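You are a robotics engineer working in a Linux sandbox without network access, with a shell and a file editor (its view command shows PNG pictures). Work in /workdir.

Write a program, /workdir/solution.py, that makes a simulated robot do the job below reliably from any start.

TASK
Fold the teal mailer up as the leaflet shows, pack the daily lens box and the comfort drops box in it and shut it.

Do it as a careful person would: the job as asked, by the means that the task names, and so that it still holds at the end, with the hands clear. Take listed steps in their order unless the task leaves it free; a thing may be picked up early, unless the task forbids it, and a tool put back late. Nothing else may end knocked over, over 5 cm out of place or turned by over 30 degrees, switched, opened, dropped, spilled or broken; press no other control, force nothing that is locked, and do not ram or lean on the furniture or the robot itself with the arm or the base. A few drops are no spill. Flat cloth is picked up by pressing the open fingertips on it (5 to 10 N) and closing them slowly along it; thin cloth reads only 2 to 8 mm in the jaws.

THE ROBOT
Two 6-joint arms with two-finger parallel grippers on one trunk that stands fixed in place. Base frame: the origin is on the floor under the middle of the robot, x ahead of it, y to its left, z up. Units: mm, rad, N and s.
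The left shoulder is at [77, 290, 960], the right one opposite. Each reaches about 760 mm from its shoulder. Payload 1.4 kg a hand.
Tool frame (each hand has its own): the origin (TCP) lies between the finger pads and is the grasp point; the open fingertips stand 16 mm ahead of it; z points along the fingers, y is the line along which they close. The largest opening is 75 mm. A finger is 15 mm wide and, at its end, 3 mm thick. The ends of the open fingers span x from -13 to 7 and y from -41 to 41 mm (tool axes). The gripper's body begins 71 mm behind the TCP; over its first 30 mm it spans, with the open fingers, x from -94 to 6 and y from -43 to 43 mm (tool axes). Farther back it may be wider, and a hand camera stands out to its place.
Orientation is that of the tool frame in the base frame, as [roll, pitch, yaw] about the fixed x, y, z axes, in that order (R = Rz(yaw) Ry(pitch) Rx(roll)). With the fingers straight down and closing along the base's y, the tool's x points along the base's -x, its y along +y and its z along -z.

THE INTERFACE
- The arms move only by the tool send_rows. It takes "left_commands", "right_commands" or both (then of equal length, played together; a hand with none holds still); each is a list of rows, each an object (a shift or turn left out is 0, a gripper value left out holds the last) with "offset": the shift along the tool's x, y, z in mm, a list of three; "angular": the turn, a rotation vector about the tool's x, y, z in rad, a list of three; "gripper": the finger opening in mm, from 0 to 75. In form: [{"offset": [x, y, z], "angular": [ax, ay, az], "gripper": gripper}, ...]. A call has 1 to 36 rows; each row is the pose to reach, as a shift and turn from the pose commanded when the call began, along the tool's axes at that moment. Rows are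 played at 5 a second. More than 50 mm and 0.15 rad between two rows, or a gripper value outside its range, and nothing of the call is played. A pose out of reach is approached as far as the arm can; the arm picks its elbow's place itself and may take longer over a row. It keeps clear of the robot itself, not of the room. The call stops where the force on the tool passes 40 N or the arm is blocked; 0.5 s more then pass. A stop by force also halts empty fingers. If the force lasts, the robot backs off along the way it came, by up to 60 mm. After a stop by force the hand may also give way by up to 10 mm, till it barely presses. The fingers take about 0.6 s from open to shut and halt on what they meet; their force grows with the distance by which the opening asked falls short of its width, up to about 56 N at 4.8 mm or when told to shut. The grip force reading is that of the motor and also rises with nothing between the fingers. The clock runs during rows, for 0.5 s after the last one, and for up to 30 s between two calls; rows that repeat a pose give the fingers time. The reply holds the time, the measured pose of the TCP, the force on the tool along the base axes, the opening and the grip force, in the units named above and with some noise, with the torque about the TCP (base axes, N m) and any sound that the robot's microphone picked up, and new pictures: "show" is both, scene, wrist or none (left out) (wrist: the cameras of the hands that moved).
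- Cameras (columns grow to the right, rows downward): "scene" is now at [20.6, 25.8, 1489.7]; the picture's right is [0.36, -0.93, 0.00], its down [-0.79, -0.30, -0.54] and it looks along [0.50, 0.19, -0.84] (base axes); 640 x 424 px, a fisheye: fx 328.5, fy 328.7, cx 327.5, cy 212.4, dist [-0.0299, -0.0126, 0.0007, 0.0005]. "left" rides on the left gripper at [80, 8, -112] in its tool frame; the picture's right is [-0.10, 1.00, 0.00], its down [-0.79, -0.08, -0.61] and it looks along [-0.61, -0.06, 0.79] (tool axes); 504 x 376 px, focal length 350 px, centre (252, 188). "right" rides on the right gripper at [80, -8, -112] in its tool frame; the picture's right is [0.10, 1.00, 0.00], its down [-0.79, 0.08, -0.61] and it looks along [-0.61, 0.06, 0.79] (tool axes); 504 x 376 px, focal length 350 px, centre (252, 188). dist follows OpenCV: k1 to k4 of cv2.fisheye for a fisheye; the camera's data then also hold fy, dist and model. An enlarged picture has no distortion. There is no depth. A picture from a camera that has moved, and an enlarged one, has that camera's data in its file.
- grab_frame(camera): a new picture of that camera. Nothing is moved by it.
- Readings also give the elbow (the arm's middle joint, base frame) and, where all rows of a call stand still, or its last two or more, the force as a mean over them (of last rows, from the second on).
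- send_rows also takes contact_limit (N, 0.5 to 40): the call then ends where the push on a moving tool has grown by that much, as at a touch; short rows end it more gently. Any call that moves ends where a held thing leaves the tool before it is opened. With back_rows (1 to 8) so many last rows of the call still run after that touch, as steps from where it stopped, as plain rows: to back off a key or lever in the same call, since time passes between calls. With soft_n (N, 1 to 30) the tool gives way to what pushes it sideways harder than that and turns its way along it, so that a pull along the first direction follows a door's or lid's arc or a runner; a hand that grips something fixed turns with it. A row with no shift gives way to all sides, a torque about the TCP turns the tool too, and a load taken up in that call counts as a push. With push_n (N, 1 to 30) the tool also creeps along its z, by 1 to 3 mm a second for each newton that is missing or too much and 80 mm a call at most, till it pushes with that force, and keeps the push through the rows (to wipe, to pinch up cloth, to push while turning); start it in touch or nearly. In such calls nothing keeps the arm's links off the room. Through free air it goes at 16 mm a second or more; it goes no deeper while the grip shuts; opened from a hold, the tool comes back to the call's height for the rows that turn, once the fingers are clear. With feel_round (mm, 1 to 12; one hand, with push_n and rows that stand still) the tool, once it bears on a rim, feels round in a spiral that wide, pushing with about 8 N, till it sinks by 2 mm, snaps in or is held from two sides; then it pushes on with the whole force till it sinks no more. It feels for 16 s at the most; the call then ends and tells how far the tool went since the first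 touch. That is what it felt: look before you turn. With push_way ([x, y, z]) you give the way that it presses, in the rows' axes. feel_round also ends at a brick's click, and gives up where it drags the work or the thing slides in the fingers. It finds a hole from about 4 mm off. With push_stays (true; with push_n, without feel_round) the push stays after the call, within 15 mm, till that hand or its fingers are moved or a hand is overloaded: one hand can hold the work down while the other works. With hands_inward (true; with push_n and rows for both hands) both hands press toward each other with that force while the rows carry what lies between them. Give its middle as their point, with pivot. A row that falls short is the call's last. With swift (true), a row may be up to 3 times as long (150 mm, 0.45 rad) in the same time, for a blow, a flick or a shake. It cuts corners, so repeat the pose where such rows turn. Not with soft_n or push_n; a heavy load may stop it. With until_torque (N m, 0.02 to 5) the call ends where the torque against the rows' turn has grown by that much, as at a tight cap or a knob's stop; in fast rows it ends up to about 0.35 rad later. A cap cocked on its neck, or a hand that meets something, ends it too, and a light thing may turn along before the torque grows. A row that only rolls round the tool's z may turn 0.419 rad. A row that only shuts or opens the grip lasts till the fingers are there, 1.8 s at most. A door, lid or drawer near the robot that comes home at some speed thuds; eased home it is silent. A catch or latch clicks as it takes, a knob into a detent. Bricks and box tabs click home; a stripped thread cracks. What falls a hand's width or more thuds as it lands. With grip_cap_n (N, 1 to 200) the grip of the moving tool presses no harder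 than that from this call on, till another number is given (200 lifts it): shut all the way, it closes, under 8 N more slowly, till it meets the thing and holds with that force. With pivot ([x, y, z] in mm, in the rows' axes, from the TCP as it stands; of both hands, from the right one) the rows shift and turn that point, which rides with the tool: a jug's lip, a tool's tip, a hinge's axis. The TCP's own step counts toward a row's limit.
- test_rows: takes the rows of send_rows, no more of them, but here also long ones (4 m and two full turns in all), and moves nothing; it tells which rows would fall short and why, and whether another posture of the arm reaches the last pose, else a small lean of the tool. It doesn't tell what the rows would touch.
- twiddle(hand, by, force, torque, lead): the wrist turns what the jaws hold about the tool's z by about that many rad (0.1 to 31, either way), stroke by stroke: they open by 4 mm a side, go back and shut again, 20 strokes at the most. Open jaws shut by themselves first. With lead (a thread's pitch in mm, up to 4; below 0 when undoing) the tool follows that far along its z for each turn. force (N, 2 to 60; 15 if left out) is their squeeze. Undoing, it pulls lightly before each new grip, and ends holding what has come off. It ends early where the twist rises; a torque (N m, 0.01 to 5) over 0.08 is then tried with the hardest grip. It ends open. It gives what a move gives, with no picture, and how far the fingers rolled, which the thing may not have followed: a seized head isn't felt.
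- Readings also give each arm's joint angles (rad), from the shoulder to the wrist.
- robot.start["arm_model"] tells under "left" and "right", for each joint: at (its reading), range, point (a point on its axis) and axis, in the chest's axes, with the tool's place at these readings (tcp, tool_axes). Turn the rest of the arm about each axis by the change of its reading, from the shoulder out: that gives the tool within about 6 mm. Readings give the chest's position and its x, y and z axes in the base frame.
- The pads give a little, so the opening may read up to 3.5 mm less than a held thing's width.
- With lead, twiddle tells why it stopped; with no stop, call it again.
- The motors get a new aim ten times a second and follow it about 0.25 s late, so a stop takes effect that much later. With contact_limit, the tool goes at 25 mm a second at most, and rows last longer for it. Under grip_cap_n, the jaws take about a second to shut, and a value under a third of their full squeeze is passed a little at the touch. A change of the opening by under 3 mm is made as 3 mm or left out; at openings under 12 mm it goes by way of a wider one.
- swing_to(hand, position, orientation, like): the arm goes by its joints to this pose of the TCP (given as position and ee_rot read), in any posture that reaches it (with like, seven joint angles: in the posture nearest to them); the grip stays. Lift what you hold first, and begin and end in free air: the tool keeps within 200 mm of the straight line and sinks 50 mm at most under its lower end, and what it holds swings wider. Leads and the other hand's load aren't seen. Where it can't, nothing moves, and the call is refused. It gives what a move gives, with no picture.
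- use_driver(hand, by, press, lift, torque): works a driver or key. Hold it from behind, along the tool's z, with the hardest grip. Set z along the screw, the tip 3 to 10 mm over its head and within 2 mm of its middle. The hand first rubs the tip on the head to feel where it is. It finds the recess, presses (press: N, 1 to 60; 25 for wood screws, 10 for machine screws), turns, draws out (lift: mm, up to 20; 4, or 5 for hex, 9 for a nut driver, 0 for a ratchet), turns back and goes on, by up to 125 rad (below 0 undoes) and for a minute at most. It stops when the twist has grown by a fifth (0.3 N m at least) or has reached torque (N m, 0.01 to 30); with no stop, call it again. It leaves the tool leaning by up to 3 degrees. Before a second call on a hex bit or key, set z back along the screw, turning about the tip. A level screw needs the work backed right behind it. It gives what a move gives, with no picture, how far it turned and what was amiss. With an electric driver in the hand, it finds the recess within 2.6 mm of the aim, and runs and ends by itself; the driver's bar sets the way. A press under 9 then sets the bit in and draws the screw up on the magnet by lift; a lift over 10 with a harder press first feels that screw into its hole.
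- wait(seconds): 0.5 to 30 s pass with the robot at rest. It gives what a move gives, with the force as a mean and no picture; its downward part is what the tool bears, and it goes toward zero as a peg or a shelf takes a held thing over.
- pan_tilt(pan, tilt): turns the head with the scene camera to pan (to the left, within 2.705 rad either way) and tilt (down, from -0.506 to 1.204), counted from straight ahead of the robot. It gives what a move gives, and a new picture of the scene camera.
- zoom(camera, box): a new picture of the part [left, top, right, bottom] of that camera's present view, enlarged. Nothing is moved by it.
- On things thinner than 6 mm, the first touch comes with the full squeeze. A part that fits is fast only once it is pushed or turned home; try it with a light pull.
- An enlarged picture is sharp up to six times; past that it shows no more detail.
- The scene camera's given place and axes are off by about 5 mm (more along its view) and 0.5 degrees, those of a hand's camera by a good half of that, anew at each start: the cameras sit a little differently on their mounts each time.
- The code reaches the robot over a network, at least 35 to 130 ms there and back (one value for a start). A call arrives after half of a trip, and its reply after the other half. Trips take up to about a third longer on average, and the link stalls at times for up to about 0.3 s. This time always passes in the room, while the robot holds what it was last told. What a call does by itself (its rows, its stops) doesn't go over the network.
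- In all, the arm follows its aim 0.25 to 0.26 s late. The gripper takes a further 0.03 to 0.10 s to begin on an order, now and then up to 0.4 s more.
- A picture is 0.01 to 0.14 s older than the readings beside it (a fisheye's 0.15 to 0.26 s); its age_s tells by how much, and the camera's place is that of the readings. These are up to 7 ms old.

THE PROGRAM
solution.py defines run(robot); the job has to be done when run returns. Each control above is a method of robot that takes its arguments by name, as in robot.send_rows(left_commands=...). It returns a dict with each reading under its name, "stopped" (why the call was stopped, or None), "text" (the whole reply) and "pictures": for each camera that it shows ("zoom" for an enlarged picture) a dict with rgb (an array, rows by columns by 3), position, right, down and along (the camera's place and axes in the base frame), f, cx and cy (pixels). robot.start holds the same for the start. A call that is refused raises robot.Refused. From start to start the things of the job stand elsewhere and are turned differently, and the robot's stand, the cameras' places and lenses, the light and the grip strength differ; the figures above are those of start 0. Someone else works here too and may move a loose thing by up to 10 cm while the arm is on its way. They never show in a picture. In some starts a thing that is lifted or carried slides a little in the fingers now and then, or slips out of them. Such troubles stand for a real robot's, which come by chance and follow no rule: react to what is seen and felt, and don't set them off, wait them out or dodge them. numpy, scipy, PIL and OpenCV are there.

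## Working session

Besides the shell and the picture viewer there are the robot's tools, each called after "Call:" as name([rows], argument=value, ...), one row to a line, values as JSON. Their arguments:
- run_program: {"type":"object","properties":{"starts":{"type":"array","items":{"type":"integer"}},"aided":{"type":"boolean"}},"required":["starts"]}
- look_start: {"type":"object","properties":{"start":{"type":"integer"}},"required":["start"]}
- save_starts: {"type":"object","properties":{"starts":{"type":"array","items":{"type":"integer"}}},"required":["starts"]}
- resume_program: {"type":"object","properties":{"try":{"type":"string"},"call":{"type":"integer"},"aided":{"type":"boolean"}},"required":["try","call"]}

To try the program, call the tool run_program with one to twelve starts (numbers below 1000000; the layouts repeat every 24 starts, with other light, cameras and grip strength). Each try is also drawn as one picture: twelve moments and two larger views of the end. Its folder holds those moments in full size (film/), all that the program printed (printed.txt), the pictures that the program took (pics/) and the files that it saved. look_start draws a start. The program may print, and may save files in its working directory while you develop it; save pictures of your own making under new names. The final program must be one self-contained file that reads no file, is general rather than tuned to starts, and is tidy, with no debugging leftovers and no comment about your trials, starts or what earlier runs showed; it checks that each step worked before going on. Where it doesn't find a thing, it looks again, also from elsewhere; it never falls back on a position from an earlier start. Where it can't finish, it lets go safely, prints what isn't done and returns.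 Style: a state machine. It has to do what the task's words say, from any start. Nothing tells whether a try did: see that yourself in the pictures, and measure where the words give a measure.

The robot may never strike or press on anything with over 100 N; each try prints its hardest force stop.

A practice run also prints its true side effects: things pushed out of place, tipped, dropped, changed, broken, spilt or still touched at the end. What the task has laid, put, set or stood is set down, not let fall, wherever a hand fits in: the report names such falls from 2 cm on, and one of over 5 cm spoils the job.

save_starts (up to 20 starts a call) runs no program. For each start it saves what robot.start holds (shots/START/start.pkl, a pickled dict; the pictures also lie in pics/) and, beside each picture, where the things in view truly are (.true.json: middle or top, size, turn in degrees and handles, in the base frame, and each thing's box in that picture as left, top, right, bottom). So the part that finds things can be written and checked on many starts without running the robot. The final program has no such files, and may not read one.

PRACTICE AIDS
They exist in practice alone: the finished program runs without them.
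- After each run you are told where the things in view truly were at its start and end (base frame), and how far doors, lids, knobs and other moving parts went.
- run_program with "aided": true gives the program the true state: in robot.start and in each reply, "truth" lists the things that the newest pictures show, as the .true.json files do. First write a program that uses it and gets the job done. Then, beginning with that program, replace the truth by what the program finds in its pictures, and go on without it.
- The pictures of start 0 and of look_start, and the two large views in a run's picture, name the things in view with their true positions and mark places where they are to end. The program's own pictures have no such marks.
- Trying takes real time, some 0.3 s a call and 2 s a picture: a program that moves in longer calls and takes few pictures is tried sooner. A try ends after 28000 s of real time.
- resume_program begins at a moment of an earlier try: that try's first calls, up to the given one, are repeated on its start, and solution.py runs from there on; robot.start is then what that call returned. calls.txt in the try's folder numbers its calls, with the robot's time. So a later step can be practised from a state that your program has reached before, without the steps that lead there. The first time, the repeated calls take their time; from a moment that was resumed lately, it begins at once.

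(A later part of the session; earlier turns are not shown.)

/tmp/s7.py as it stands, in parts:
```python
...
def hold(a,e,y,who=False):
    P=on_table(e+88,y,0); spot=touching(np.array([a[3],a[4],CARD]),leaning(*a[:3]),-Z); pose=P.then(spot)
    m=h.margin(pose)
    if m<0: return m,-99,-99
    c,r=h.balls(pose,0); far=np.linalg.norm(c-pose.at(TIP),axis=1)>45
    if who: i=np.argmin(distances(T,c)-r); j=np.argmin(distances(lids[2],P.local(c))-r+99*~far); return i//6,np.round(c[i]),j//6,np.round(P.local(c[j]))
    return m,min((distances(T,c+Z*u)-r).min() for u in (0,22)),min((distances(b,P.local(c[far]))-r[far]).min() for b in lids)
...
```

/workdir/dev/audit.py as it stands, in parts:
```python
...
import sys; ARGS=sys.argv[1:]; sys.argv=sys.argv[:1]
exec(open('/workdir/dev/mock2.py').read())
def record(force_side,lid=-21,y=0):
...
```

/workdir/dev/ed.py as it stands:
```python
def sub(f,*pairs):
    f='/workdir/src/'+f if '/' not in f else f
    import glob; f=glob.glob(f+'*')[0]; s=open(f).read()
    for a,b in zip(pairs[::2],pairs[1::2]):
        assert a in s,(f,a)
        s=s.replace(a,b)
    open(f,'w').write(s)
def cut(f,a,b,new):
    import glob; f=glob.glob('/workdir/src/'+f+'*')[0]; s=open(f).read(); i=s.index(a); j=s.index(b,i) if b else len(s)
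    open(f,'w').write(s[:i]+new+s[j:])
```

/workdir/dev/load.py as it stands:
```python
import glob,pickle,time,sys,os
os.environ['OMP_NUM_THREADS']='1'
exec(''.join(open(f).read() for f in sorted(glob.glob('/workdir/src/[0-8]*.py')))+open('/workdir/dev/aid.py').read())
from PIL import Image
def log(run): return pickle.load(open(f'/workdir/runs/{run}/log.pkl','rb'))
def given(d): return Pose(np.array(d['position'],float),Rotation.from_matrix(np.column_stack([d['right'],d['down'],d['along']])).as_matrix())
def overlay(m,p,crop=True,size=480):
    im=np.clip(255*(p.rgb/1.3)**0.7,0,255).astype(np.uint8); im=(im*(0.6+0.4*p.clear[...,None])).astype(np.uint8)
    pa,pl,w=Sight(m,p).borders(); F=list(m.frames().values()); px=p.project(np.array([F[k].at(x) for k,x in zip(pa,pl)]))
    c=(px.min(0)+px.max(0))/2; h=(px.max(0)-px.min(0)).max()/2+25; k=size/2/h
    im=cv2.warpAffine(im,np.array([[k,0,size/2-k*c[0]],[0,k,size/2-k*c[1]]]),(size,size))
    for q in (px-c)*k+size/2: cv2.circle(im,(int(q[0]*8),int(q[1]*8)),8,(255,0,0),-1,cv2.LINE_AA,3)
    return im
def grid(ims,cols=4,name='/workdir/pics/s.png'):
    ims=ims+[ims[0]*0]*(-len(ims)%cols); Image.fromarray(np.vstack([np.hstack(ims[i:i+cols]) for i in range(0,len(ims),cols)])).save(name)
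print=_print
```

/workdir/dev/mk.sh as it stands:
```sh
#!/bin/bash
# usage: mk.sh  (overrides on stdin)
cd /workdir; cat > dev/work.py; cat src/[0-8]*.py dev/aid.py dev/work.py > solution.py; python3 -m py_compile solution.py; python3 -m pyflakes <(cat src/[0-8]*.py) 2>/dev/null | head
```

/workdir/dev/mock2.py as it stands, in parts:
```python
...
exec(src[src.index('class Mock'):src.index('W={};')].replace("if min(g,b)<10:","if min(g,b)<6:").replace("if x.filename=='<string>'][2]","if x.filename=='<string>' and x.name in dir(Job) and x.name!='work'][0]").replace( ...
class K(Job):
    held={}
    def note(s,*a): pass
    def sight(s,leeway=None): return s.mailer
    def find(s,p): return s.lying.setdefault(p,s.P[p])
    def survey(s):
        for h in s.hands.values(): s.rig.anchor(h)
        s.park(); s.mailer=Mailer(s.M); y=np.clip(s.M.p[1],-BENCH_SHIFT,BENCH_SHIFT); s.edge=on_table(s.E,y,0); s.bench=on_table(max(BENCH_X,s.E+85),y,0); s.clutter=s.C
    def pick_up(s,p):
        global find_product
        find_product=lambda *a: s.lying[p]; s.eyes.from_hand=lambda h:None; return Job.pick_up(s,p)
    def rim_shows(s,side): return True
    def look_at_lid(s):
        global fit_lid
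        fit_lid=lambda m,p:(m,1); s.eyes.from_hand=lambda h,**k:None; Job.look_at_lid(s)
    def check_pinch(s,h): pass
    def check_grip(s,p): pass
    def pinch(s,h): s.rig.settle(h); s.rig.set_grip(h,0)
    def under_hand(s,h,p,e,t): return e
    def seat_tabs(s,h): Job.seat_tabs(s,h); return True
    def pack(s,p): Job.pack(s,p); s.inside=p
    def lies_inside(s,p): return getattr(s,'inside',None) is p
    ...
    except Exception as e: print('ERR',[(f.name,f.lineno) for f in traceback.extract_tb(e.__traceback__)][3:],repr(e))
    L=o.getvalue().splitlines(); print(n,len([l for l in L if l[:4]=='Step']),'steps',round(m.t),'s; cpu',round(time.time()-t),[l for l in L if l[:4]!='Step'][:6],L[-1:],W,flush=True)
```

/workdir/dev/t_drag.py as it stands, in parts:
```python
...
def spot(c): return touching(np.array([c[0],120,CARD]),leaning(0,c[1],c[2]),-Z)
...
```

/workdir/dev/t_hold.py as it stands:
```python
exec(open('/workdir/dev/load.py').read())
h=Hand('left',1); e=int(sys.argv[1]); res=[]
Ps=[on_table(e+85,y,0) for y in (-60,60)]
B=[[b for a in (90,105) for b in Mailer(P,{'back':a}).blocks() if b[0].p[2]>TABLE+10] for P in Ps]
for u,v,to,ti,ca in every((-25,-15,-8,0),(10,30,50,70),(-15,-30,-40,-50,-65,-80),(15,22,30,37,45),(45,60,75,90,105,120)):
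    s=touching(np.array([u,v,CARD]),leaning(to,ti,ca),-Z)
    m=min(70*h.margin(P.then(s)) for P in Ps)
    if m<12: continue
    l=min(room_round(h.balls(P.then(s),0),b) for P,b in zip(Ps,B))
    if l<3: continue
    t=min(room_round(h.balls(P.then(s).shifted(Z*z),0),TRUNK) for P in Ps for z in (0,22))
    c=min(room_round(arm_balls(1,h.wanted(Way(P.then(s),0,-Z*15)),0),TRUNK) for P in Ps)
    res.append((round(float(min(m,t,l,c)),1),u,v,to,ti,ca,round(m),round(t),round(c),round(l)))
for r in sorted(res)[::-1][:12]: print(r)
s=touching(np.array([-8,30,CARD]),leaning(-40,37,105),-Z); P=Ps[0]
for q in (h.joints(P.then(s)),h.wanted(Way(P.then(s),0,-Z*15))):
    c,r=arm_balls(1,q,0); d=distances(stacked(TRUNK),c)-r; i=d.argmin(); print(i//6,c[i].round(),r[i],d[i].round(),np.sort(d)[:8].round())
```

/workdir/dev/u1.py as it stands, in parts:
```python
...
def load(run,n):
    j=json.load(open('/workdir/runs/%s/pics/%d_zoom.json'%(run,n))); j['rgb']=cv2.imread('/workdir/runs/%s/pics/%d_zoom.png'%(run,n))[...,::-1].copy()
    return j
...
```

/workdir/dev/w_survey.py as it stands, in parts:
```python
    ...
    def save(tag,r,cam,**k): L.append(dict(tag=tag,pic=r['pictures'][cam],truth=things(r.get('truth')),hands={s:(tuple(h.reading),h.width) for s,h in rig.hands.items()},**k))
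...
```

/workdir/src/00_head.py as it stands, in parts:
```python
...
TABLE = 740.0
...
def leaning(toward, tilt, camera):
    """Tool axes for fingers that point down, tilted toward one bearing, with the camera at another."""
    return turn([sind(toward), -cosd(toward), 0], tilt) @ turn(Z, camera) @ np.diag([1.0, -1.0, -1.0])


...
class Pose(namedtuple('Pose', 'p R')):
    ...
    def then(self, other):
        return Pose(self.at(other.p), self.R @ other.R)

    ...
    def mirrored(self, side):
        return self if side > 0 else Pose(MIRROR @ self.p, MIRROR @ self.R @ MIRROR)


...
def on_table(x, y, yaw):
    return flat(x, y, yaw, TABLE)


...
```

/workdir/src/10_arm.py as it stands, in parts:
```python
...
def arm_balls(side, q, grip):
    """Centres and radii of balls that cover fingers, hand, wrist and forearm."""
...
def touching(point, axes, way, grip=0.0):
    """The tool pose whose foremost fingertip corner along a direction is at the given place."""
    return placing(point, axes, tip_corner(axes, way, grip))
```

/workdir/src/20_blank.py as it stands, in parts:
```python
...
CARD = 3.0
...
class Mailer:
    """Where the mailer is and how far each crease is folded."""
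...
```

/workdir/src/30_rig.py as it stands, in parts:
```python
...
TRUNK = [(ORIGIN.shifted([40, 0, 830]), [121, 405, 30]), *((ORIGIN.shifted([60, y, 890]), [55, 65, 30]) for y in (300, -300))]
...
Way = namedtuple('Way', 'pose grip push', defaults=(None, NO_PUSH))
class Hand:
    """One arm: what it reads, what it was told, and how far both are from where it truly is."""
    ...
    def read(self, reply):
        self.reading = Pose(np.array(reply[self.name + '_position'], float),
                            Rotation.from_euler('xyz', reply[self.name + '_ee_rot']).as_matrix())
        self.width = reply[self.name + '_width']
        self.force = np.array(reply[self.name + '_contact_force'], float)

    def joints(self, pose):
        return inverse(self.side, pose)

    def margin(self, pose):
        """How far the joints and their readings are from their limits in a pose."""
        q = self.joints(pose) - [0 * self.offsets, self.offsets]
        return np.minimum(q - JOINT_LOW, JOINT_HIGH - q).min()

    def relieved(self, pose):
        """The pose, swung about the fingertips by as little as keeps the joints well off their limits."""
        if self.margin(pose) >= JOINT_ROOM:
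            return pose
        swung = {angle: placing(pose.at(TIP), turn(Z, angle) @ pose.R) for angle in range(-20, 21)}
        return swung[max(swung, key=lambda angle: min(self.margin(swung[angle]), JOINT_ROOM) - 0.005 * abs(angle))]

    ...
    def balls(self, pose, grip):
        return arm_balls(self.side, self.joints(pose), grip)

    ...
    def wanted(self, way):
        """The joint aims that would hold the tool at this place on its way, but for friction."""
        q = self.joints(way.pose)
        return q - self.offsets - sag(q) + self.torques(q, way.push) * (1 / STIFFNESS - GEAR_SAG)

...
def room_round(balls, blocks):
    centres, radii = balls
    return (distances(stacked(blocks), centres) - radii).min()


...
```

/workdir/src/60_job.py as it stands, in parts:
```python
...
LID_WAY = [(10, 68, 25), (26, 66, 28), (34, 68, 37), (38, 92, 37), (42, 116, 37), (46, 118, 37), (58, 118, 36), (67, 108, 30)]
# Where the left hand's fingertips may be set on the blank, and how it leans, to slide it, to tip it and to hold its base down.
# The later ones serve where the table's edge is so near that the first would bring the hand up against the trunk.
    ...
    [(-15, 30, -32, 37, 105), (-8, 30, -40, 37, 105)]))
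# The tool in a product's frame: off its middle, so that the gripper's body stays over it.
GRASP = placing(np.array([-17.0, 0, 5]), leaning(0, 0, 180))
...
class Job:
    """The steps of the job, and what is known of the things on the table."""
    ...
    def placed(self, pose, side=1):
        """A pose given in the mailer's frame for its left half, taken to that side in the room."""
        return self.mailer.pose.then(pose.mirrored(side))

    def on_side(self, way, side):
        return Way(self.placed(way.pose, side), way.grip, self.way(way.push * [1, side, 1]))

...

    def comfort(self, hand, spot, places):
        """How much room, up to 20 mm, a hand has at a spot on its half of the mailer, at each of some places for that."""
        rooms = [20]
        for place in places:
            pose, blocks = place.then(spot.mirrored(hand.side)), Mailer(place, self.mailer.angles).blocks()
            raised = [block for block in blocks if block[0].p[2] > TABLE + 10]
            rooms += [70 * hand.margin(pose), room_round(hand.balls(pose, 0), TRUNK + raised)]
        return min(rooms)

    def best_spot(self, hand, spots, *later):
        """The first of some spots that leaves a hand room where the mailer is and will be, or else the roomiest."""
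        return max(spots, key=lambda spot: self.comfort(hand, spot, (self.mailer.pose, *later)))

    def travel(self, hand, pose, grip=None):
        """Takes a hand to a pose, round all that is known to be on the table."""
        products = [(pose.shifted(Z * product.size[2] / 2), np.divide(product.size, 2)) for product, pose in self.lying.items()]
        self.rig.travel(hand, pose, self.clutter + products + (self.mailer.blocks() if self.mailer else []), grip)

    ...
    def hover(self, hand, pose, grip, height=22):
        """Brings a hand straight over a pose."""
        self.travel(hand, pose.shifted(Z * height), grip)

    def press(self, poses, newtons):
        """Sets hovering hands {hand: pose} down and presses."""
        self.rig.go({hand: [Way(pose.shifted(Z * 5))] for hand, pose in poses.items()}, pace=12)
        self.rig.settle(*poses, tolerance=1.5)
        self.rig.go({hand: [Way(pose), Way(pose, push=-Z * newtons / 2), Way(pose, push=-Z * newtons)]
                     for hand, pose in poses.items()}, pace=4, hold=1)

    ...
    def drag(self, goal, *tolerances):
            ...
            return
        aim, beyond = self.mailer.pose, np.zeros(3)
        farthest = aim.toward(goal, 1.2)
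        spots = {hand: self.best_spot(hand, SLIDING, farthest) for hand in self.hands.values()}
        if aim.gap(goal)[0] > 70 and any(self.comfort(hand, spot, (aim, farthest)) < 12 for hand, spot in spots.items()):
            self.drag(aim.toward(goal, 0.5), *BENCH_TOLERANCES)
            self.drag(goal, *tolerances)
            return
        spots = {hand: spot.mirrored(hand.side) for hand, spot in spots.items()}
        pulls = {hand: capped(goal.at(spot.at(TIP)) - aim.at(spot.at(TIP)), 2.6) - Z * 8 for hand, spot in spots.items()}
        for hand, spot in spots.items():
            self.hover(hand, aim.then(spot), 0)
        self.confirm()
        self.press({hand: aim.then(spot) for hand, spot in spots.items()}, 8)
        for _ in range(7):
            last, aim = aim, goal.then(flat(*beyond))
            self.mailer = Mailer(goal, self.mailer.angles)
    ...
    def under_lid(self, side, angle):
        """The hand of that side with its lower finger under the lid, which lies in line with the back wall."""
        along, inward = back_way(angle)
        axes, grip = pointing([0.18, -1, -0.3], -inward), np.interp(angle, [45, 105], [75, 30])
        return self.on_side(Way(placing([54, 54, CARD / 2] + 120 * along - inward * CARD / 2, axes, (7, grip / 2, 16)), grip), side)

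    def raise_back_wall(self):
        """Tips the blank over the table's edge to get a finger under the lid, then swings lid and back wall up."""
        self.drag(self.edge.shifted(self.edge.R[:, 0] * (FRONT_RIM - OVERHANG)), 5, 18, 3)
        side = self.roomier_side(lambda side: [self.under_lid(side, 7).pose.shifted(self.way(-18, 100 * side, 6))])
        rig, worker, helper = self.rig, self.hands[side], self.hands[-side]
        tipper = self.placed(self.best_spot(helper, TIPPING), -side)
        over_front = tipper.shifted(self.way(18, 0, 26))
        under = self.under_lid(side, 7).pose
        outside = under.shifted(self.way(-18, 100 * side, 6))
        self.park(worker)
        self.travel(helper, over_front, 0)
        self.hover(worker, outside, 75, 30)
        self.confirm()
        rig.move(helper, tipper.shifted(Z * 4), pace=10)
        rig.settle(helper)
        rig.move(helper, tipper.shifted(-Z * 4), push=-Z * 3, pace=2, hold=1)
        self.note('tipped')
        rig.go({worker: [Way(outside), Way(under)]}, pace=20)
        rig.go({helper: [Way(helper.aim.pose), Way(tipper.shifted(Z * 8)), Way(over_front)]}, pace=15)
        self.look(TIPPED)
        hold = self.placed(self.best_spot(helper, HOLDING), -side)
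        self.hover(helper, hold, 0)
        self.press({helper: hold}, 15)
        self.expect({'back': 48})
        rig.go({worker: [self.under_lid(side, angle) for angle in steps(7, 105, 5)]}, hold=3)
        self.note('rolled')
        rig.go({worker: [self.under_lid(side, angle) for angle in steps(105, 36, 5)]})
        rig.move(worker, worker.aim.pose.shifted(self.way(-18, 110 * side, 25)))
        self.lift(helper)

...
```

```bash
cd /workdir && sed -e 's/every((-25.*$/every((-45,-30,-15,0),(50,65,80),(-50,-65,-80,-95,-110),(25,35,45,55,62),(105,120,135,150,165,180,200,230,260)):/' dev/t_hold.py > dev/t_hold2.py && python3 dev/t_hold2.py 182 | head -12
```

```text
(13.9, -15, 80, -95, 62, 230, 31, 26, 19, 14)
(11.7, -45, 80, -110, 62, 230, 33, 41, 28, 12)
(7.9, -15, 80, -95, 55, 230, 35, 28, 19, 8)
(7.8, -45, 80, -110, 55, 230, 41, 40, 24, 8)
(6.6, 0, 80, -95, 62, 230, 33, 40, 34, 7)
(5.8, -30, 80, -80, 62, 135, 13, 14, 11, 6)
(5.1, 0, 80, -110, 62, 260, 15, 90, 94, 5)
(4.9, -30, 65, -95, 55, 230, 27, 15, 5, 5)
(4.8, -30, 65, -95, 62, 230, 23, 12, 5, 10)
(4.7, -30, 80, -95, 55, 230, 32, 15, 5, 16)
(4.3, -30, 80, -95, 62, 230, 28, 12, 4, 22)
(2.6, -30, 80, -95, 45, 230, 33, 21, 3, 9)
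```

```bash
cd /workdir && python3 - <<'E'
exec(open('dev/ed.py').read())
cut('60','# Where the left hand\'s fingertips may be set','# The tool in a product','''# Where the left hand's fingertips may press on the blank, how it leans and how hard it presses: to slide the blank, to tip it
# and to hold its base down. The later choices serve where the first is out of reach or too near the trunk.
SLIDING, TIPPING, HOLDING = ([Way(touching(np.array([u, v, CARD]), leaning(*lean), -Z), 0, -Z * newtons)
                              for u, v, *lean, newtons in choices] for choices in (
    [(0, 120, 0, 0, 180, 8), (-10, 120, 0, 15, 180, 8), (-25, 120, 0, 25, 180, 8),
     (12, 120, 0, 0, 150, 8), (35, 120, 0, 0, 150, 8)],
    [(-109, 25, -140, 27, 105, 3), (-109, 25, -143, 47, 108, 3)],
    [(-15, 30, -32, 37, 105, 15), (0, 30, -15, 30, 105, 13)]))
''')
cut('60','    def comfort(self','    def travel(self','''    def comfort(self, hand, spot, places):
        """How much room, up to 20 mm, a hand has to press on a spot of the mailer, at each of some places for that."""
        rooms = [20]
        for place in places:
            pose, blocks = place.then(spot.pose.mirrored(hand.side)), Mailer(place, self.mailer.angles).blocks()
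            raised = [block for block in blocks if block[0].p[2] > TABLE + 10]
            commanded = arm_balls(hand.side, hand.wanted(spot._replace(pose=pose)), 0)
            rooms += [70 * hand.margin(pose), room_round(hand.balls(pose, 0), TRUNK + raised), room_round(commanded, TRUNK) + 4]
        return min(rooms)

    def best_spot(self, hand, spots, *later):
        """The first of some spots that leaves a hand room where the mailer is and will be, or else the roomiest."""
        return max(spots, key=lambda spot: self.comfort(hand, spot, (self.mailer.pose, *later)))

''')
sub('60','spots = {hand: spot.mirrored(hand.side) for hand, spot in spots.items()}','spots = {hand: spot.pose.mirrored(hand.side) for hand, spot in spots.items()}',
'self.placed(self.best_spot(helper, TIPPING), -side)','self.placed(self.best_spot(helper, TIPPING).pose, -side)',
'''        hold = self.placed(self.best_spot(helper, HOLDING), -side)
        self.hover(helper, hold, 0)
        self.press({helper: hold}, 15)
''','''        hold = self.on_side(self.best_spot(helper, HOLDING), -side)
        self.hover(helper, hold.pose, 0)
        self.press({helper: hold.pose}, -hold.push[2])
''')
E
cat >> dev/mock2.py <<'E'
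E
python3 - <<'E'
s=open('/workdir/dev/mock2.py').read()
if 'CH=[]' not in s:
    s=s.replace("    def rim_shows","""    def best_spot(s,h,sp,*l):
        r=Job.best_spot(s,h,sp,*l); CH.append('%s%s%d:%d'%('STH'[[x is sp for x in (SLIDING,TIPPING,HOLDING)].index(True)],h.name[0],[x is r for x in sp].index(True),s.comfort(h,r,(s.mailer.pose,*l)))); return r
    def rim_shows""").replace("class K(Job):","CH=[]\nclass K(Job):").replace("L[-1:],W,flush=True)","W,' '.join(CH),flush=True); CH.clear()")
    open('/workdir/dev/mock2.py','w').write(s)
E
python3 dev/mock2.py 18 40 41 > /tmp/m1.txt 2>&1 & python3 dev/mock2.py 3 9 11 > /tmp/m2.txt 2>&1 & python3 dev/mock2.py 0 1 10 > /tmp/m3.txt 2>&1 & wait; cat /tmp/m[123].txt
```

```text
18 19 steps 814 s; cpu 10 ['Done: the mailer is folded, packed and shut.'] {} Sl3:20 Sr4:20 Tr1:20 Hr1:20 Sl3:20 Sr3:20
40 19 steps 815 s; cpu 9 ['Done: the mailer is folded, packed and shut.'] {('raise_back_wall', 1476): array([99,  4]), ('raise_back_wall', 1478): array([8, 4]), ('raise_back_wall', 1480): array([99,  4]), ('raise_back_wall', 1481): array([99,  4])} Sl4:15 Sr3:20 Tr1:17 Hr1:10 Sl3:20 Sr3:20
41 19 steps 825 s; cpu 10 ['Done: the mailer is folded, packed and shut.'] {} Sl3:20 Sr0:-4 Sl0:20 Sr1:20 Sl0:20 Sr3:20 Tr1:20 Hr1:20 Sl0:20 Sr0:20
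3 19 steps 811 s; cpu 10 ['Done: the mailer is folded, packed and shut.'] {} Sl0:20 Sr0:20 Tl0:20 Hl0:20 Sl0:20 Sr0:20
9 19 steps 812 s; cpu 9 ['Done: the mailer is folded, packed and shut.'] {} Sl0:20 Sr0:20 Tl0:20 Hl0:20 Sl0:20 Sr0:20
11 19 steps 809 s; cpu 9 ['Done: the mailer is folded, packed and shut.'] {} Sl0:20 Sr0:20 Tr0:20 Hr0:20 Sl0:20 Sr0:20
0 18 steps 790 s; cpu 10 ['Done: the mailer is folded, packed and shut.'] {} Sl0:20 Sr0:20 Tl0:20 Hl0:20
1 17 steps 777 s; cpu 10 ['Done: the mailer is folded, packed and shut.'] {} Sl2:12 Sr0:20 Tl0:20 Hl0:20
10 17 steps 774 s; cpu 9 ['Done: the mailer is folded, packed and shut.'] {} Sl1:20 Sr0:20 Tl0:20 Hl0:20
```

```bash
cd /workdir && cat > dev/t_hold3.py <<'E'
exec(open('/workdir/dev/load.py').read())
L,R=Hand('left',1),Hand('right',-1)
J=Job.__new__(Job)
for e,y in ((190,-50),(190,50),(230,0)):
  J.mailer=Mailer(on_table(e+88,y,0))
  for c in ((-15,30,-32,37,105,15),(0,30,-15,30,105,13),(0,48,-15,30,105,13),(-4,60,-15,32,105,13),(-4,60,-20,34,105,13)):
    u,v,to,ti,ca,n=c; s=J.placed(touching(np.array([u,v,CARD]),leaning(to,ti,ca),-Z),1)
    out=[]
    for q in (L.joints(s),L.wanted(Way(s,0,-Z*n))):
        a=arm_balls(1,q,0); g=99
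        for ang in (80,95,105):
            w=J.under_lid(-1,ang); b=R.balls(R.relieved(w.pose),w.grip)
            g=min(g,(np.linalg.norm(a[0][:,None]-b[0],axis=2)-a[1][:,None]-b[1]).min())
        out+=[round(g),round(room_round(a,TRUNK))]
    lid=min(room_round(L.balls(s,0),[b for b in Mailer(J.mailer.pose,{'back':a}).blocks() if b[0].p[2]>TABLE+10]) for a in (90,105))
    print(e,y,c,'arm/trunk true, cmd',out,'lid',round(lid),'margin',round(L.margin(s),2))
E
python3 dev/t_hold3.py
```

```text
190 -50 (-15, 30, -32, 37, 105, 15) arm/trunk true, cmd [34, 9, 46, -4] lid 27 margin 0.78
190 -50 (0, 30, -15, 30, 105, 13) arm/trunk true, cmd [1, 27, 5, 19] lid 7 margin 1.05
190 -50 (0, 48, -15, 30, 105, 13) arm/trunk true, cmd [17, 27, 23, 19] lid 7 margin 0.97
190 -50 (-4, 60, -15, 32, 105, 13) arm/trunk true, cmd [32, 20, 37, 11] lid 15 margin 0.88
190 -50 (-4, 60, -20, 34, 105, 13) arm/trunk true, cmd [40, 17, 47, 8] lid 17 margin 0.81
190 50 (-15, 30, -32, 37, 105, 15) arm/trunk true, cmd [34, 9, 46, -6] lid 27 margin 0.37
190 50 (0, 30, -15, 30, 105, 13) arm/trunk true, cmd [1, 27, 5, 18] lid 7 margin 0.62
190 50 (0, 48, -15, 30, 105, 13) arm/trunk true, cmd [17, 27, 23, 18] lid 7 margin 0.55
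190 50 (-4, 60, -15, 32, 105, 13) arm/trunk true, cmd [32, 20, 38, 10] lid 15 margin 0.47
190 50 (-4, 60, -20, 34, 105, 13) arm/trunk true, cmd [40, 17, 47, 7] lid 17 margin 0.41
230 0 (-15, 30, -32, 37, 105, 15) arm/trunk true, cmd [34, 37, 47, 25] lid 27 margin 0.64
230 0 (0, 30, -15, 30, 105, 13) arm/trunk true, cmd [1, 57, 6, 50] lid 7 margin 0.9
230 0 (0, 48, -15, 30, 105, 13) arm/trunk true, cmd [17, 57, 24, 50] lid 6 margin 0.83
230 0 (-4, 60, -15, 32, 105, 13) arm/trunk true, cmd [32, 47, 39, 40] lid 15 margin 0.74
230 0 (-4, 60, -20, 34, 105, 13) arm/trunk true, cmd [40, 44, 48, 36] lid 17 margin 0.68
```

```bash
cd /workdir && python3 - <<'E'
exec(open('dev/ed.py').read())
sub('60','(0, 30, -15, 30, 105, 13)','(-1, 55, -15, 31, 105, 13)')
E
python3 dev/mock2.py 18 40; sed -n 104,160p dev/aid.py; dev/mk.sh <<'E'
STOP=['fold the front wall up']
E
```

```text
18 19 steps 813 s; cpu 6 ['Done: the mailer is folded, packed and shut.'] {} Sl3:20 Sr4:20 Tr1:20 Hr1:18 Sl3:20 Sr3:20
40 19 steps 815 s; cpu 6 ['Done: the mailer is folded, packed and shut.'] {('raise_back_wall', 1476): array([99,  1]), ('raise_back_wall', 1478): array([33,  1]), ('raise_back_wall', 1480): array([99,  1]), ('raise_back_wall', 1481): array([99,  1])} Sl4:15 Sr3:20 Tr1:17 Hr1:7 Sl3:20 Sr3:20
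def take(s,reply):
    t=[l[:150] for l in reply.get('text','').split('\n') if l.startswith('heard')]
    if t: say('  SOUND',t)
    if reply.get('stopped'): say('  STOP',reply['stopped'][:70])
    return _take(s,reply)
Rig.take=take
class DevMachine(Machine):
    stop=None
    def choose(s):
        s.job.keep('choose',passed=sorted(s.passed)); say('@%d [%d] t=%s'%(s.job.rig.robot.n,len(LOG)-1,s.job.rig.reply.get('clock'))); flush(False)
        r=Machine.choose(s)
        if s.step and s.stop and any(w in s.step.name for w in s.stop): return None
        return r
    def recover(s):
        say('  at',s.job.hl())
        if s.job.mailer: s.job.note('trouble')
        return Machine.recover(s)
    def work(s):
        try: return Machine.work(s)
        except Trouble as e: say('  from',[(f.name,f.lineno) for f in traceback.extract_tb(e.__traceback__)][2:6]); raise
def flush(all=True):
    open('log.txt','w').write('\n'.join(OUT)+'\n')
    if all: pickle.dump(LOG,open('log.pkl','wb'))
def restore(robot,*runs):
    if not isinstance(runs[-1],int):
        found=[(abs(e['state']['clock']-robot.start['clock'])+sum(np.abs(np.array(e['state']['hands'][k]['reading'][1])-robot.start[n+'_position']).max() for k,n in ((1,'left'),(-1,'right'))),r,i) for r in runs for i,e in enumerate(pickle.load(open('/workdir/runs/%s/log.pkl'%r,'rb'))) if e['tag']=='choose']
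        runs=min(found)[1:]; say('resumed',min(found))
    run,i=runs
    L=pickle.load(open('/workdir/runs/%s/log.pkl'%run,'rb')); st=L[i]['state']; w=Wrap(robot,st['call'])
    d=Dev.__new__(Dev); d.rig=r=Rig.__new__(Rig); d.eyes=e=Eyes.__new__(Eyes); r.robot=e.robot=w; e.rig=r; r.clicks=0; r.reply=robot.start
    r.left,r.right=Hand('left',1),Hand('right',-1); d.hands=r.hands={1:r.left,-1:r.right}
    for k,h in r.hands.items(): vars(h).update(rich(st['hands'][k]))
    d.lid_down=bool(st["job"].get("swings")); d.lid_home=False; d.tuck_set=st["job"]["mailer"][2]["tuck"]>42; r.clicks=2*len(st["job"]["latched"]); PASSED[:]=L[i].get('passed',[]); vars(d).update(rich(st['job'],r.hands)); e.fix=rich(st['fix']); e.scene=[x['state']['scene'] for x in L[:3] if x['state']['scene']][-1]
    return d
import glob
PASSED=[]; RESUME=None; STOP=None
def work(d): m=DevMachine(d); m.stop=STOP; m.passed=set(PASSED); m.run()
def run(robot):
    global D
    D=d=restore(robot,*RESUME) if RESUME else Dev(Wrap(robot))
    try: work(d)
    except Exception as e:
        _print('ERR',[(f.name,f.lineno) for f in traceback.extract_tb(e.__traceback__)][1:],repr(e)[:500])
    finally: say('end t=%s'%d.rig.reply.get('clock')); flush()
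```

Call:
run_program(starts=[18,17,3,42], aided=true)

```text
start 18: the program ran to its end; ended at 483 s after 550 calls; force stops 0; side effects: none; picture: runs/082_start18/film.png
truly, at the start (base frame, mm): teal mailer middle [383.0, -78.0, 741.0], turned -79.0 degrees; daily lens box middle [391.0, 225.0, 750.0], turned 70.0 degrees; teal mailer inside top [387.0, -77.0, 743.0], turned -79.0 degrees; comfort drops box middle [364.0, -347.0, 749.0], turned -16.0 degrees; teal mailer left front ear middle [280.0, 12.0, 741.0], turned to -0.0 degrees (shut 90.0, open 0.0); teal mailer right wall top middle [414.0, -229.0, 741.0], turned to 0.0 degrees (shut 90.0, open 0.0); teal mailer right inner wall middle [421.0, -263.0, 741.0], turned to 0.0 degrees (shut 90.0, open 0.0); teal mailer right front ear middle [322.0, -201.0, 741.0], turned to -0.0 degrees (shut 90.0, open 0.0); teal mailer right outer wall middle [407.0, -195.0, 741.0], turned to -0.0 degrees (shut 90.0, open 0.0); teal mailer left wall top middle [353.0, 74.0, 741.0], turned to 0.0 degrees (shut 90.0, open 0.0); teal mailer left outer wall middle [360.0, 40.0, 741.0], turned to -0.0 degrees (shut 90.0, open 0.0); teal mailer left inner wall middle [346.0, 108.0, 741.0], turned to 0.0 degrees (shut 90.0, open 0.0); teal mailer front wall middle [300.0, -94.0, 741.0], turned to 0.0 degrees (shut 90.0, open 0.0); teal mailer right back ear middle [487.0, -168.0, 741.0], turned to 0.0 degrees (shut 90.0, open 0.0); teal mailer left back ear middle [444.0, 46.0, 741.0], turned to 0.0 degrees (shut 90.0, open 0.0); teal mailer back wall middle [467.0, -61.0, 741.0], turned to -0.0 degrees (shut 90.0, open 0.0)
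truly, at the end (base frame, mm): teal mailer middle [383.0, -78.0, 741.0], turned -79.0 degrees; daily lens box middle [391.0, 225.0, 750.0], turned 70.0 degrees; teal mailer inside top [387.0, -77.0, 743.0], turned -79.0 degrees; comfort drops box middle [364.0, -347.0, 749.0], turned -16.0 degrees; teal mailer right inner wall middle [421.0, -263.0, 741.0], turned to 0.0 degrees (shut 90.0, open 0.0); orange t-shirt middle [552.0, 387.0, 768.0], its own corners (two of the hem, then the upper outer ends) [[489.0, 405.0, 742.0], [518.0, 318.0, 742.0], [548.0, 291.0, 741.0], [508.0, 469.0, 741.0]], the middle of its top edge [652.0, 366.0, 742.0], 20% lying open; teal mailer right front ear middle [322.0, -201.0, 741.0], turned to -0.0 degrees (shut 90.0, open 0.0); teal mailer right wall top middle [414.0, -229.0, 741.0], turned to 0.0 degrees (shut 90.0, open 0.0); mailing box middle [560.0, -449.0, 770.0], turned 121.0 degrees; teal mailer right outer wall middle [407.0, -195.0, 741.0], turned to -0.0 degrees (shut 90.0, open 0.0); teal mailer left inner wall middle [346.0, 108.0, 741.0], turned to 0.0 degrees (shut 90.0, open 0.0); teal mailer front wall middle [300.0, -94.0, 741.0], turned to 0.0 degrees (shut 90.0, open 0.0); teal mailer right back ear middle [487.0, -168.0, 741.0], turned to 0.0 degrees (shut 90.0, open 0.0); teal mailer left wall top middle [353.0, 74.0, 741.0], turned to 0.0 degrees (shut 90.0, open 0.0)
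truly, parts that move: teal mailer left front ear turns from 90 (shut) to 0 (open) degrees: -0 at the start, -0 to -0 on the way, -0 at the end; teal mailer right wall top turns from 90 (shut) to 0 (open) degrees: 0 at the start, 0 to 0 on the way, 0 at the end; teal mailer right inner wall turns from 90 (shut) to 0 (open) degrees: 0 at the start, 0 to 0 on the way, 0 at the end; teal mailer right front ear turns from 90 (shut) to 0 (open) degrees: -0 at the start, -0 to -0 on the way, -0 at the end; teal mailer right outer wall turns from 90 (shut) to 0 (open) degrees: -0 at the start, -0 to -0 on the way, -0 at the end; teal mailer left wall top turns from 90 (shut) to 0 (open) degrees: 0 at the start, 0 to 0 on the way, 0 at the end; teal mailer left outer wall turns from 90 (shut) to 0 (open) degrees: -0 at the start, -0 to -0 on the way, -0 at the end; teal mailer left inner wall turns from 90 (shut) to 0 (open) degrees: 0 at the start, 0 to 0 on the way, 0 at the end
Trouble: the table's edge is not to be seen
Trouble: the table's edge is not to be seen
Trouble: the table's edge is not to be seen
Trouble: the table's edge is not to be seen
Not done: survey the table and what comes after it.

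start 17: the program ran to its end; ended at 290 s after 372 calls; force stops 0; side effects: none; picture: runs/082_start17/film.png
truly, at the start (base frame, mm): teal mailer middle [431.0, 64.0, 741.0], turned -57.0 degrees; daily lens box middle [423.0, 368.0, 750.0], turned 48.0 degrees; teal mailer inside top [434.0, 66.0, 743.0], turned -57.0 degrees; comfort drops box middle [387.0, -348.0, 749.0], turned 66.0 degrees; teal mailer left wall top middle [347.0, 194.0, 741.0], turned to 0.0 degrees (shut 90.0, open 0.0); teal mailer left outer wall middle [366.0, 165.0, 741.0], turned to -0.0 degrees (shut 90.0, open 0.0); teal mailer left inner wall middle [329.0, 223.0, 741.0], turned to 0.0 degrees (shut 90.0, open 0.0); teal mailer left front ear middle [302.0, 110.0, 741.0], turned to -0.0 degrees (shut 90.0, open 0.0); teal mailer left back ear middle [443.0, 201.0, 741.0], turned to 0.0 degrees (shut 90.0, open 0.0); teal mailer front wall middle [360.0, 18.0, 741.0], turned to 0.0 degrees (shut 90.0, open 0.0); teal mailer back wall middle [503.0, 110.0, 741.0], turned to -0.0 degrees (shut 90.0, open 0.0); teal mailer left lid wing middle [519.0, 240.0, 741.0], turned to 0.0 degrees (shut 90.0, open 0.0); teal mailer lid middle [574.0, 156.0, 741.0], turned to -0.0 degrees (shut 90.0, open 0.0); teal mailer right front ear middle [419.0, -73.0, 741.0], turned to -0.0 degrees (shut 90.0, open 0.0); teal mailer right outer wall middle [496.0, -37.0, 741.0], turned to -0.0 degrees (shut 90.0, open 0.0); teal mailer right back ear middle [561.0, 18.0, 741.0], turned to 0.0 degrees (shut 90.0, open 0.0)
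truly, at the end (base frame, mm): teal mailer middle [371.0, 60.0, 741.0], turned -89.0 degrees; daily lens box middle [329.0, 443.0, 750.0], turned 2.0 degrees; teal mailer inside top [375.0, 60.0, 743.0], turned -89.0 degrees; comfort drops box middle [387.0, -348.0, 749.0], turned 66.0 degrees; teal mailer left inner wall middle [367.0, 249.0, 742.0], turned to 0.1 degrees (shut 90.0, open 0.0); teal mailer left wall top middle [367.0, 215.0, 742.0], turned to 0.3 degrees (shut 90.0, open 0.0); teal mailer left front ear middle [294.0, 167.0, 764.0], turned to 1.3 degrees (shut 90.0, open 0.0); mailing box middle [593.0, -417.0, 770.0], turned -109.0 degrees; teal mailer left outer wall middle [368.0, 180.0, 742.0], turned to 0.1 degrees (shut 90.0, open 0.0); teal mailer right inner wall middle [375.0, -129.0, 742.0], turned to -0.0 degrees (shut 90.0, open 0.0); orange t-shirt middle [602.0, 487.0, 768.0], its own corners (two of the hem, then the upper outer ends) [[539.0, 505.0, 742.0], [568.0, 418.0, 742.0], [598.0, 391.0, 741.0], [558.0, 569.0, 741.0]], the middle of its top edge [702.0, 466.0, 742.0], 20% lying open; teal mailer left back ear middle [445.0, 171.0, 761.0], turned to 0.0 degrees (shut 90.0, open 0.0); teal mailer right wall top middle [374.0, -95.0, 742.0], turned to 0.1 degrees (shut 90.0, open 0.0); teal mailer left lid wing middle [510.0, 164.0, 817.0], turned to 0.1 degrees (shut 90.0, open 0.0); teal mailer right front ear middle [299.0, -50.0, 763.0], turned to 0.0 degrees (shut 90.0, open 0.0)
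truly, parts that move: teal mailer left wall top turns from 90 (shut) to 0 (open) degrees: 0 at the start, 0 to 0.3 on the way, 0.3 at the end; teal mailer left outer wall turns from 90 (shut) to 0 (open) degrees: -0 at the start, -0 to 1.5 on the way, 0.1 at the end; teal mailer left inner wall turns from 90 (shut) to 0 (open) degrees: 0 at the start, 0 to 0.1 on the way, 0.1 at the end; teal mailer left front ear turns from 90 (shut) to 0 (open) degrees: -0 at the start, -0 to 2.3 on the way, 1.3 at the end; teal mailer left back ear turns from 90 (shut) to 0 (open) degrees: 0 at the start, 0 to 0 on the way, 0 at the end; teal mailer front wall turns from 90 (shut) to 0 (open) degrees: 0 at the start, -3 to 89.5 on the way, 46.7 at the end; teal mailer back wall turns from 90 (shut) to 0 (open) degrees: -0 at the start, -0.3 to 102.3 on the way, 40.7 at the end; teal mailer left lid wing turns from 90 (shut) to 0 (open) degrees: 0 at the start, 0 to 0.1 on the way, 0.1 at the end

start 3: the program ran to its end; ended at 338 s after 384 calls; force stops 0; side effects: none; picture: runs/082_start3/film.png
truly, at the start (base frame, mm): teal mailer middle [421.0, -84.0, 741.0], turned -86.0 degrees; daily lens box middle [383.0, 257.0, 750.0], turned -1.0 degrees; teal mailer inside top [425.0, -84.0, 743.0], turned -86.0 degrees; comfort drops box middle [427.0, -413.0, 749.0], turned 107.0 degrees; teal mailer right front ear middle [344.0, -198.0, 741.0], turned to -0.0 degrees (shut 90.0, open 0.0); teal mailer right outer wall middle [429.0, -204.0, 741.0], turned to -0.0 degrees (shut 90.0, open 0.0); teal mailer right wall top middle [431.0, -239.0, 741.0], turned to 0.0 degrees (shut 90.0, open 0.0); teal mailer left inner wall middle [409.0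, 104.0, 741.0], turned to 0.0 degrees (shut 90.0, open 0.0); teal mailer right inner wall middle [434.0, -273.0, 741.0], turned to 0.0 degrees (shut 90.0, open 0.0); teal mailer left front ear middle [330.0, 19.0, 741.0], turned to -0.0 degrees (shut 90.0, open 0.0); teal mailer left wall top middle [411.0, 70.0, 741.0], turned to 0.0 degrees (shut 90.0, open 0.0); teal mailer left outer wall middle [413.0, 35.0, 741.0], turned to -0.0 degrees (shut 90.0, open 0.0); teal mailer front wall middle [336.0, -90.0, 741.0], turned to 0.0 degrees (shut 90.0, open 0.0); teal mailer right back ear middle [512.0, -187.0, 741.0], turned to 0.0 degrees (shut 90.0, open 0.0); teal mailer left back ear middle [498.0, 30.0, 741.0], turned to 0.0 degrees (shut 90.0, open 0.0); teal mailer back wall middle [507.0, -79.0, 741.0], turned to -0.0 degrees (shut 90.0, open 0.0)
truly, at the end (base frame, mm): teal mailer middle [393.0, -51.0, 741.0], turned -90.0 degrees; daily lens box middle [365.0, 329.0, 750.0], turned 0.0 degrees; teal mailer inside top [397.0, -51.0, 743.0], turned -90.0 degrees; comfort drops box middle [364.0, -435.0, 749.0], turned 180.0 degrees; teal mailer right inner wall middle [394.0, -240.0, 743.0], turned to 0.1 degrees (shut 90.0, open 0.0); teal mailer right wall top middle [394.0, -206.0, 742.0], turned to 0.2 degrees (shut 90.0, open 0.0); teal mailer right front ear middle [320.0, -160.0, 764.0], turned to 1.3 degrees (shut 90.0, open 0.0); orange t-shirt middle [602.0, 387.0, 768.0], its own corners (two of the hem, then the upper outer ends) [[539.0, 405.0, 742.0], [568.0, 318.0, 742.0], [598.0, 291.0, 741.0], [558.0, 469.0, 741.0]], the middle of its top edge [702.0, 366.0, 742.0], 20% lying open; teal mailer right outer wall middle [394.0, -171.0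, 742.0], turned to 0.5 degrees (shut 90.0, open 0.0); teal mailer left inner wall middle [392.0, 138.0, 742.0], turned to -0.0 degrees (shut 90.0, open 0.0); teal mailer right back ear middle [470.0, -159.0, 762.0], turned to 0.0 degrees (shut 90.0, open 0.0); mailing box middle [631.0, -524.0, 770.0], turned -49.0 degrees; teal mailer left wall top middle [392.0, 104.0, 742.0], turned to 0.1 degrees (shut 90.0, open 0.0); teal mailer right lid wing middle [534.0, -150.0, 819.0], turned to 0.1 degrees (shut 90.0, open 0.0); teal mailer left front ear middle [318.0, 57.0, 764.0], turned to 0.0 degrees (shut 90.0, open 0.0); teal mailer left outer wall middle [393.0, 69.0, 742.0], turned to 0.5 degrees (shut 90.0, open 0.0)
truly, parts that move: teal mailer right front ear turns from 90 (shut) to 0 (open) degrees: -0 at the start, -0 to 1.7 on the way, 1.3 at the end; teal mailer right outer wall turns from 90 (shut) to 0 (open) degrees: -0 at the start, -0 to 1.2 on the way, 0.5 at the end; teal mailer right wall top turns from 90 (shut) to 0 (open) degrees: 0 at the start, 0 to 0.2 on the way, 0.2 at the end; teal mailer left inner wall turns from 90 (shut) to 0 (open) degrees: 0 at the start, 0 to 0 on the way, -0 at the end; teal mailer right inner wall turns from 90 (shut) to 0 (open) degrees: 0 at the start, 0 to 0.1 on the way, 0.1 at the end; teal mailer left front ear turns from 90 (shut) to 0 (open) degrees: -0 at the start, -0 to -0 on the way, 0 at the end; teal mailer left wall top turns from 90 (shut) to 0 (open) degrees: 0 at the start, 0 to 0.1 on the way, 0.1 at the end; teal mailer left outer wall turns from 90 (shut) to 0 (open) degrees: -0 at the start, -0.1 to 0.6 on the way, 0.5 at the end

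start 42: the program ran to its end; ended at 465 s after 550 calls; force stops 0; side effects: none; picture: runs/082_start42/film.png
truly, at the start (base frame, mm): teal mailer middle [383.0, -78.0, 741.0], turned -79.0 degrees; daily lens box middle [391.0, 225.0, 750.0], turned 70.0 degrees; teal mailer inside top [387.0, -77.0, 743.0], turned -79.0 degrees; comfort drops box middle [364.0, -347.0, 749.0], turned -16.0 degrees; teal mailer left front ear middle [280.0, 12.0, 741.0], turned to -0.0 degrees (shut 90.0, open 0.0); teal mailer left outer wall middle [360.0, 40.0, 741.0], turned to -0.0 degrees (shut 90.0, open 0.0); teal mailer left wall top middle [353.0, 74.0, 741.0], turned to 0.0 degrees (shut 90.0, open 0.0); teal mailer left inner wall middle [346.0, 108.0, 741.0], turned to 0.0 degrees (shut 90.0, open 0.0); teal mailer front wall middle [300.0, -94.0, 741.0], turned to 0.0 degrees (shut 90.0, open 0.0); teal mailer right front ear middle [322.0, -201.0, 741.0], turned to -0.0 degrees (shut 90.0, open 0.0); teal mailer left back ear middle [444.0, 46.0, 741.0], turned to 0.0 degrees (shut 90.0, open 0.0); teal mailer right outer wall middle [407.0, -195.0, 741.0], turned to -0.0 degrees (shut 90.0, open 0.0); teal mailer right wall top middle [414.0, -229.0, 741.0], turned to 0.0 degrees (shut 90.0, open 0.0); teal mailer back wall middle [467.0, -61.0, 741.0], turned to -0.0 degrees (shut 90.0, open 0.0); teal mailer right inner wall middle [421.0, -263.0, 741.0], turned to 0.0 degrees (shut 90.0, open 0.0); teal mailer right back ear middle [487.0, -168.0, 741.0], turned to 0.0 degrees (shut 90.0, open 0.0)
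truly, at the end (base frame, mm): teal mailer middle [383.0, -78.0, 741.0], turned -79.0 degrees; daily lens box middle [391.0, 225.0, 750.0], turned 70.0 degrees; teal mailer inside top [387.0, -77.0, 743.0], turned -79.0 degrees; comfort drops box middle [364.0, -347.0, 749.0], turned -16.0 degrees; teal mailer right inner wall middle [421.0, -263.0, 741.0], turned to 0.0 degrees (shut 90.0, open 0.0); orange t-shirt middle [552.0, 387.0, 768.0], its own corners (two of the hem, then the upper outer ends) [[489.0, 405.0, 742.0], [518.0, 318.0, 742.0], [548.0, 291.0, 741.0], [508.0, 469.0, 741.0]], the middle of its top edge [652.0, 366.0, 742.0], 20% lying open; teal mailer right front ear middle [322.0, -201.0, 741.0], turned to -0.0 degrees (shut 90.0, open 0.0); teal mailer right wall top middle [414.0, -229.0, 741.0], turned to 0.0 degrees (shut 90.0, open 0.0); mailing box middle [560.0, -449.0, 770.0], turned 121.0 degrees; teal mailer right outer wall middle [407.0, -195.0, 741.0], turned to -0.0 degrees (shut 90.0, open 0.0); teal mailer left inner wall middle [346.0, 108.0, 741.0], turned to 0.0 degrees (shut 90.0, open 0.0); teal mailer front wall middle [300.0, -94.0, 741.0], turned to 0.0 degrees (shut 90.0, open 0.0); teal mailer right back ear middle [487.0, -168.0, 741.0], turned to 0.0 degrees (shut 90.0, open 0.0); teal mailer left wall top middle [353.0, 74.0, 741.0], turned to 0.0 degrees (shut 90.0, open 0.0)
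truly, parts that move: teal mailer left front ear turns from 90 (shut) to 0 (open) degrees: -0 at the start, -0 to -0 on the way, -0 at the end; teal mailer left outer wall turns from 90 (shut) to 0 (open) degrees: -0 at the start, -0 to -0 on the way, -0 at the end; teal mailer left wall top turns from 90 (shut) to 0 (open) degrees: 0 at the start, 0 to 0 on the way, 0 at the end; teal mailer left inner wall turns from 90 (shut) to 0 (open) degrees: 0 at the start, 0 to 0 on the way, 0 at the end; teal mailer front wall turns from 90 (shut) to 0 (open) degrees: 0 at the start, 0 to 0 on the way, 0 at the end; teal mailer right front ear turns from 90 (shut) to 0 (open) degrees: -0 at the start, -0 to -0 on the way, -0 at the end; teal mailer left back ear turns from 90 (shut) to 0 (open) degrees: 0 at the start, 0 to 0 on the way, 0 at the end; teal mailer right outer wall turns from 90 (shut) to 0 (open) degrees: -0 at the start, -0 to -0 on the way, -0 at the end
Trouble: the table's edge is not to be seen
Trouble: the table's edge is not to be seen
Trouble: the table's edge is not to be seen
Trouble: the table's edge is not to be seen
Not done: survey the table and what comes after it.
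```

```bash
cd /workdir && ls runs/082_start18/pics | grep png | sed -n 26,36p; ls runs/082_start42/pics | grep png | sed -n 26,36p; python3 - <<'E'
from PIL import Image
import numpy as np,glob
rows=[]
for n in (18,42):
    f=sorted(glob.glob(f'runs/082_start{n}/pics/*.png'),key=lambda s:int(s.split('/')[-1].split('_')[0]))
    h=[x for x in f if 'zoom' not in x and 'scene' not in x][22:24]; print(h)
    rows+=[np.array(Image.open(x).convert('RGB').resize((336,251))) for x in h]
Image.fromarray(np.hstack(rows)).save('pics/s.png')
E
```

```text
128_right.png
134_right.png
138_zoom.png
142_zoom.png
143_zoom.png
144_zoom.png
150_left.png
159_right.png
164_zoom.png
167_scene.png
168_zoom.png
127_right.png
133_right.png
137_zoom.png
141_zoom.png
142_zoom.png
143_zoom.png
149_left.png
158_right.png
163_zoom.png
166_scene.png
167_zoom.png
['runs/082_start18/pics/150_left.png', 'runs/082_start18/pics/159_right.png']
['runs/082_start42/pics/149_left.png', 'runs/082_start42/pics/158_right.png']
```

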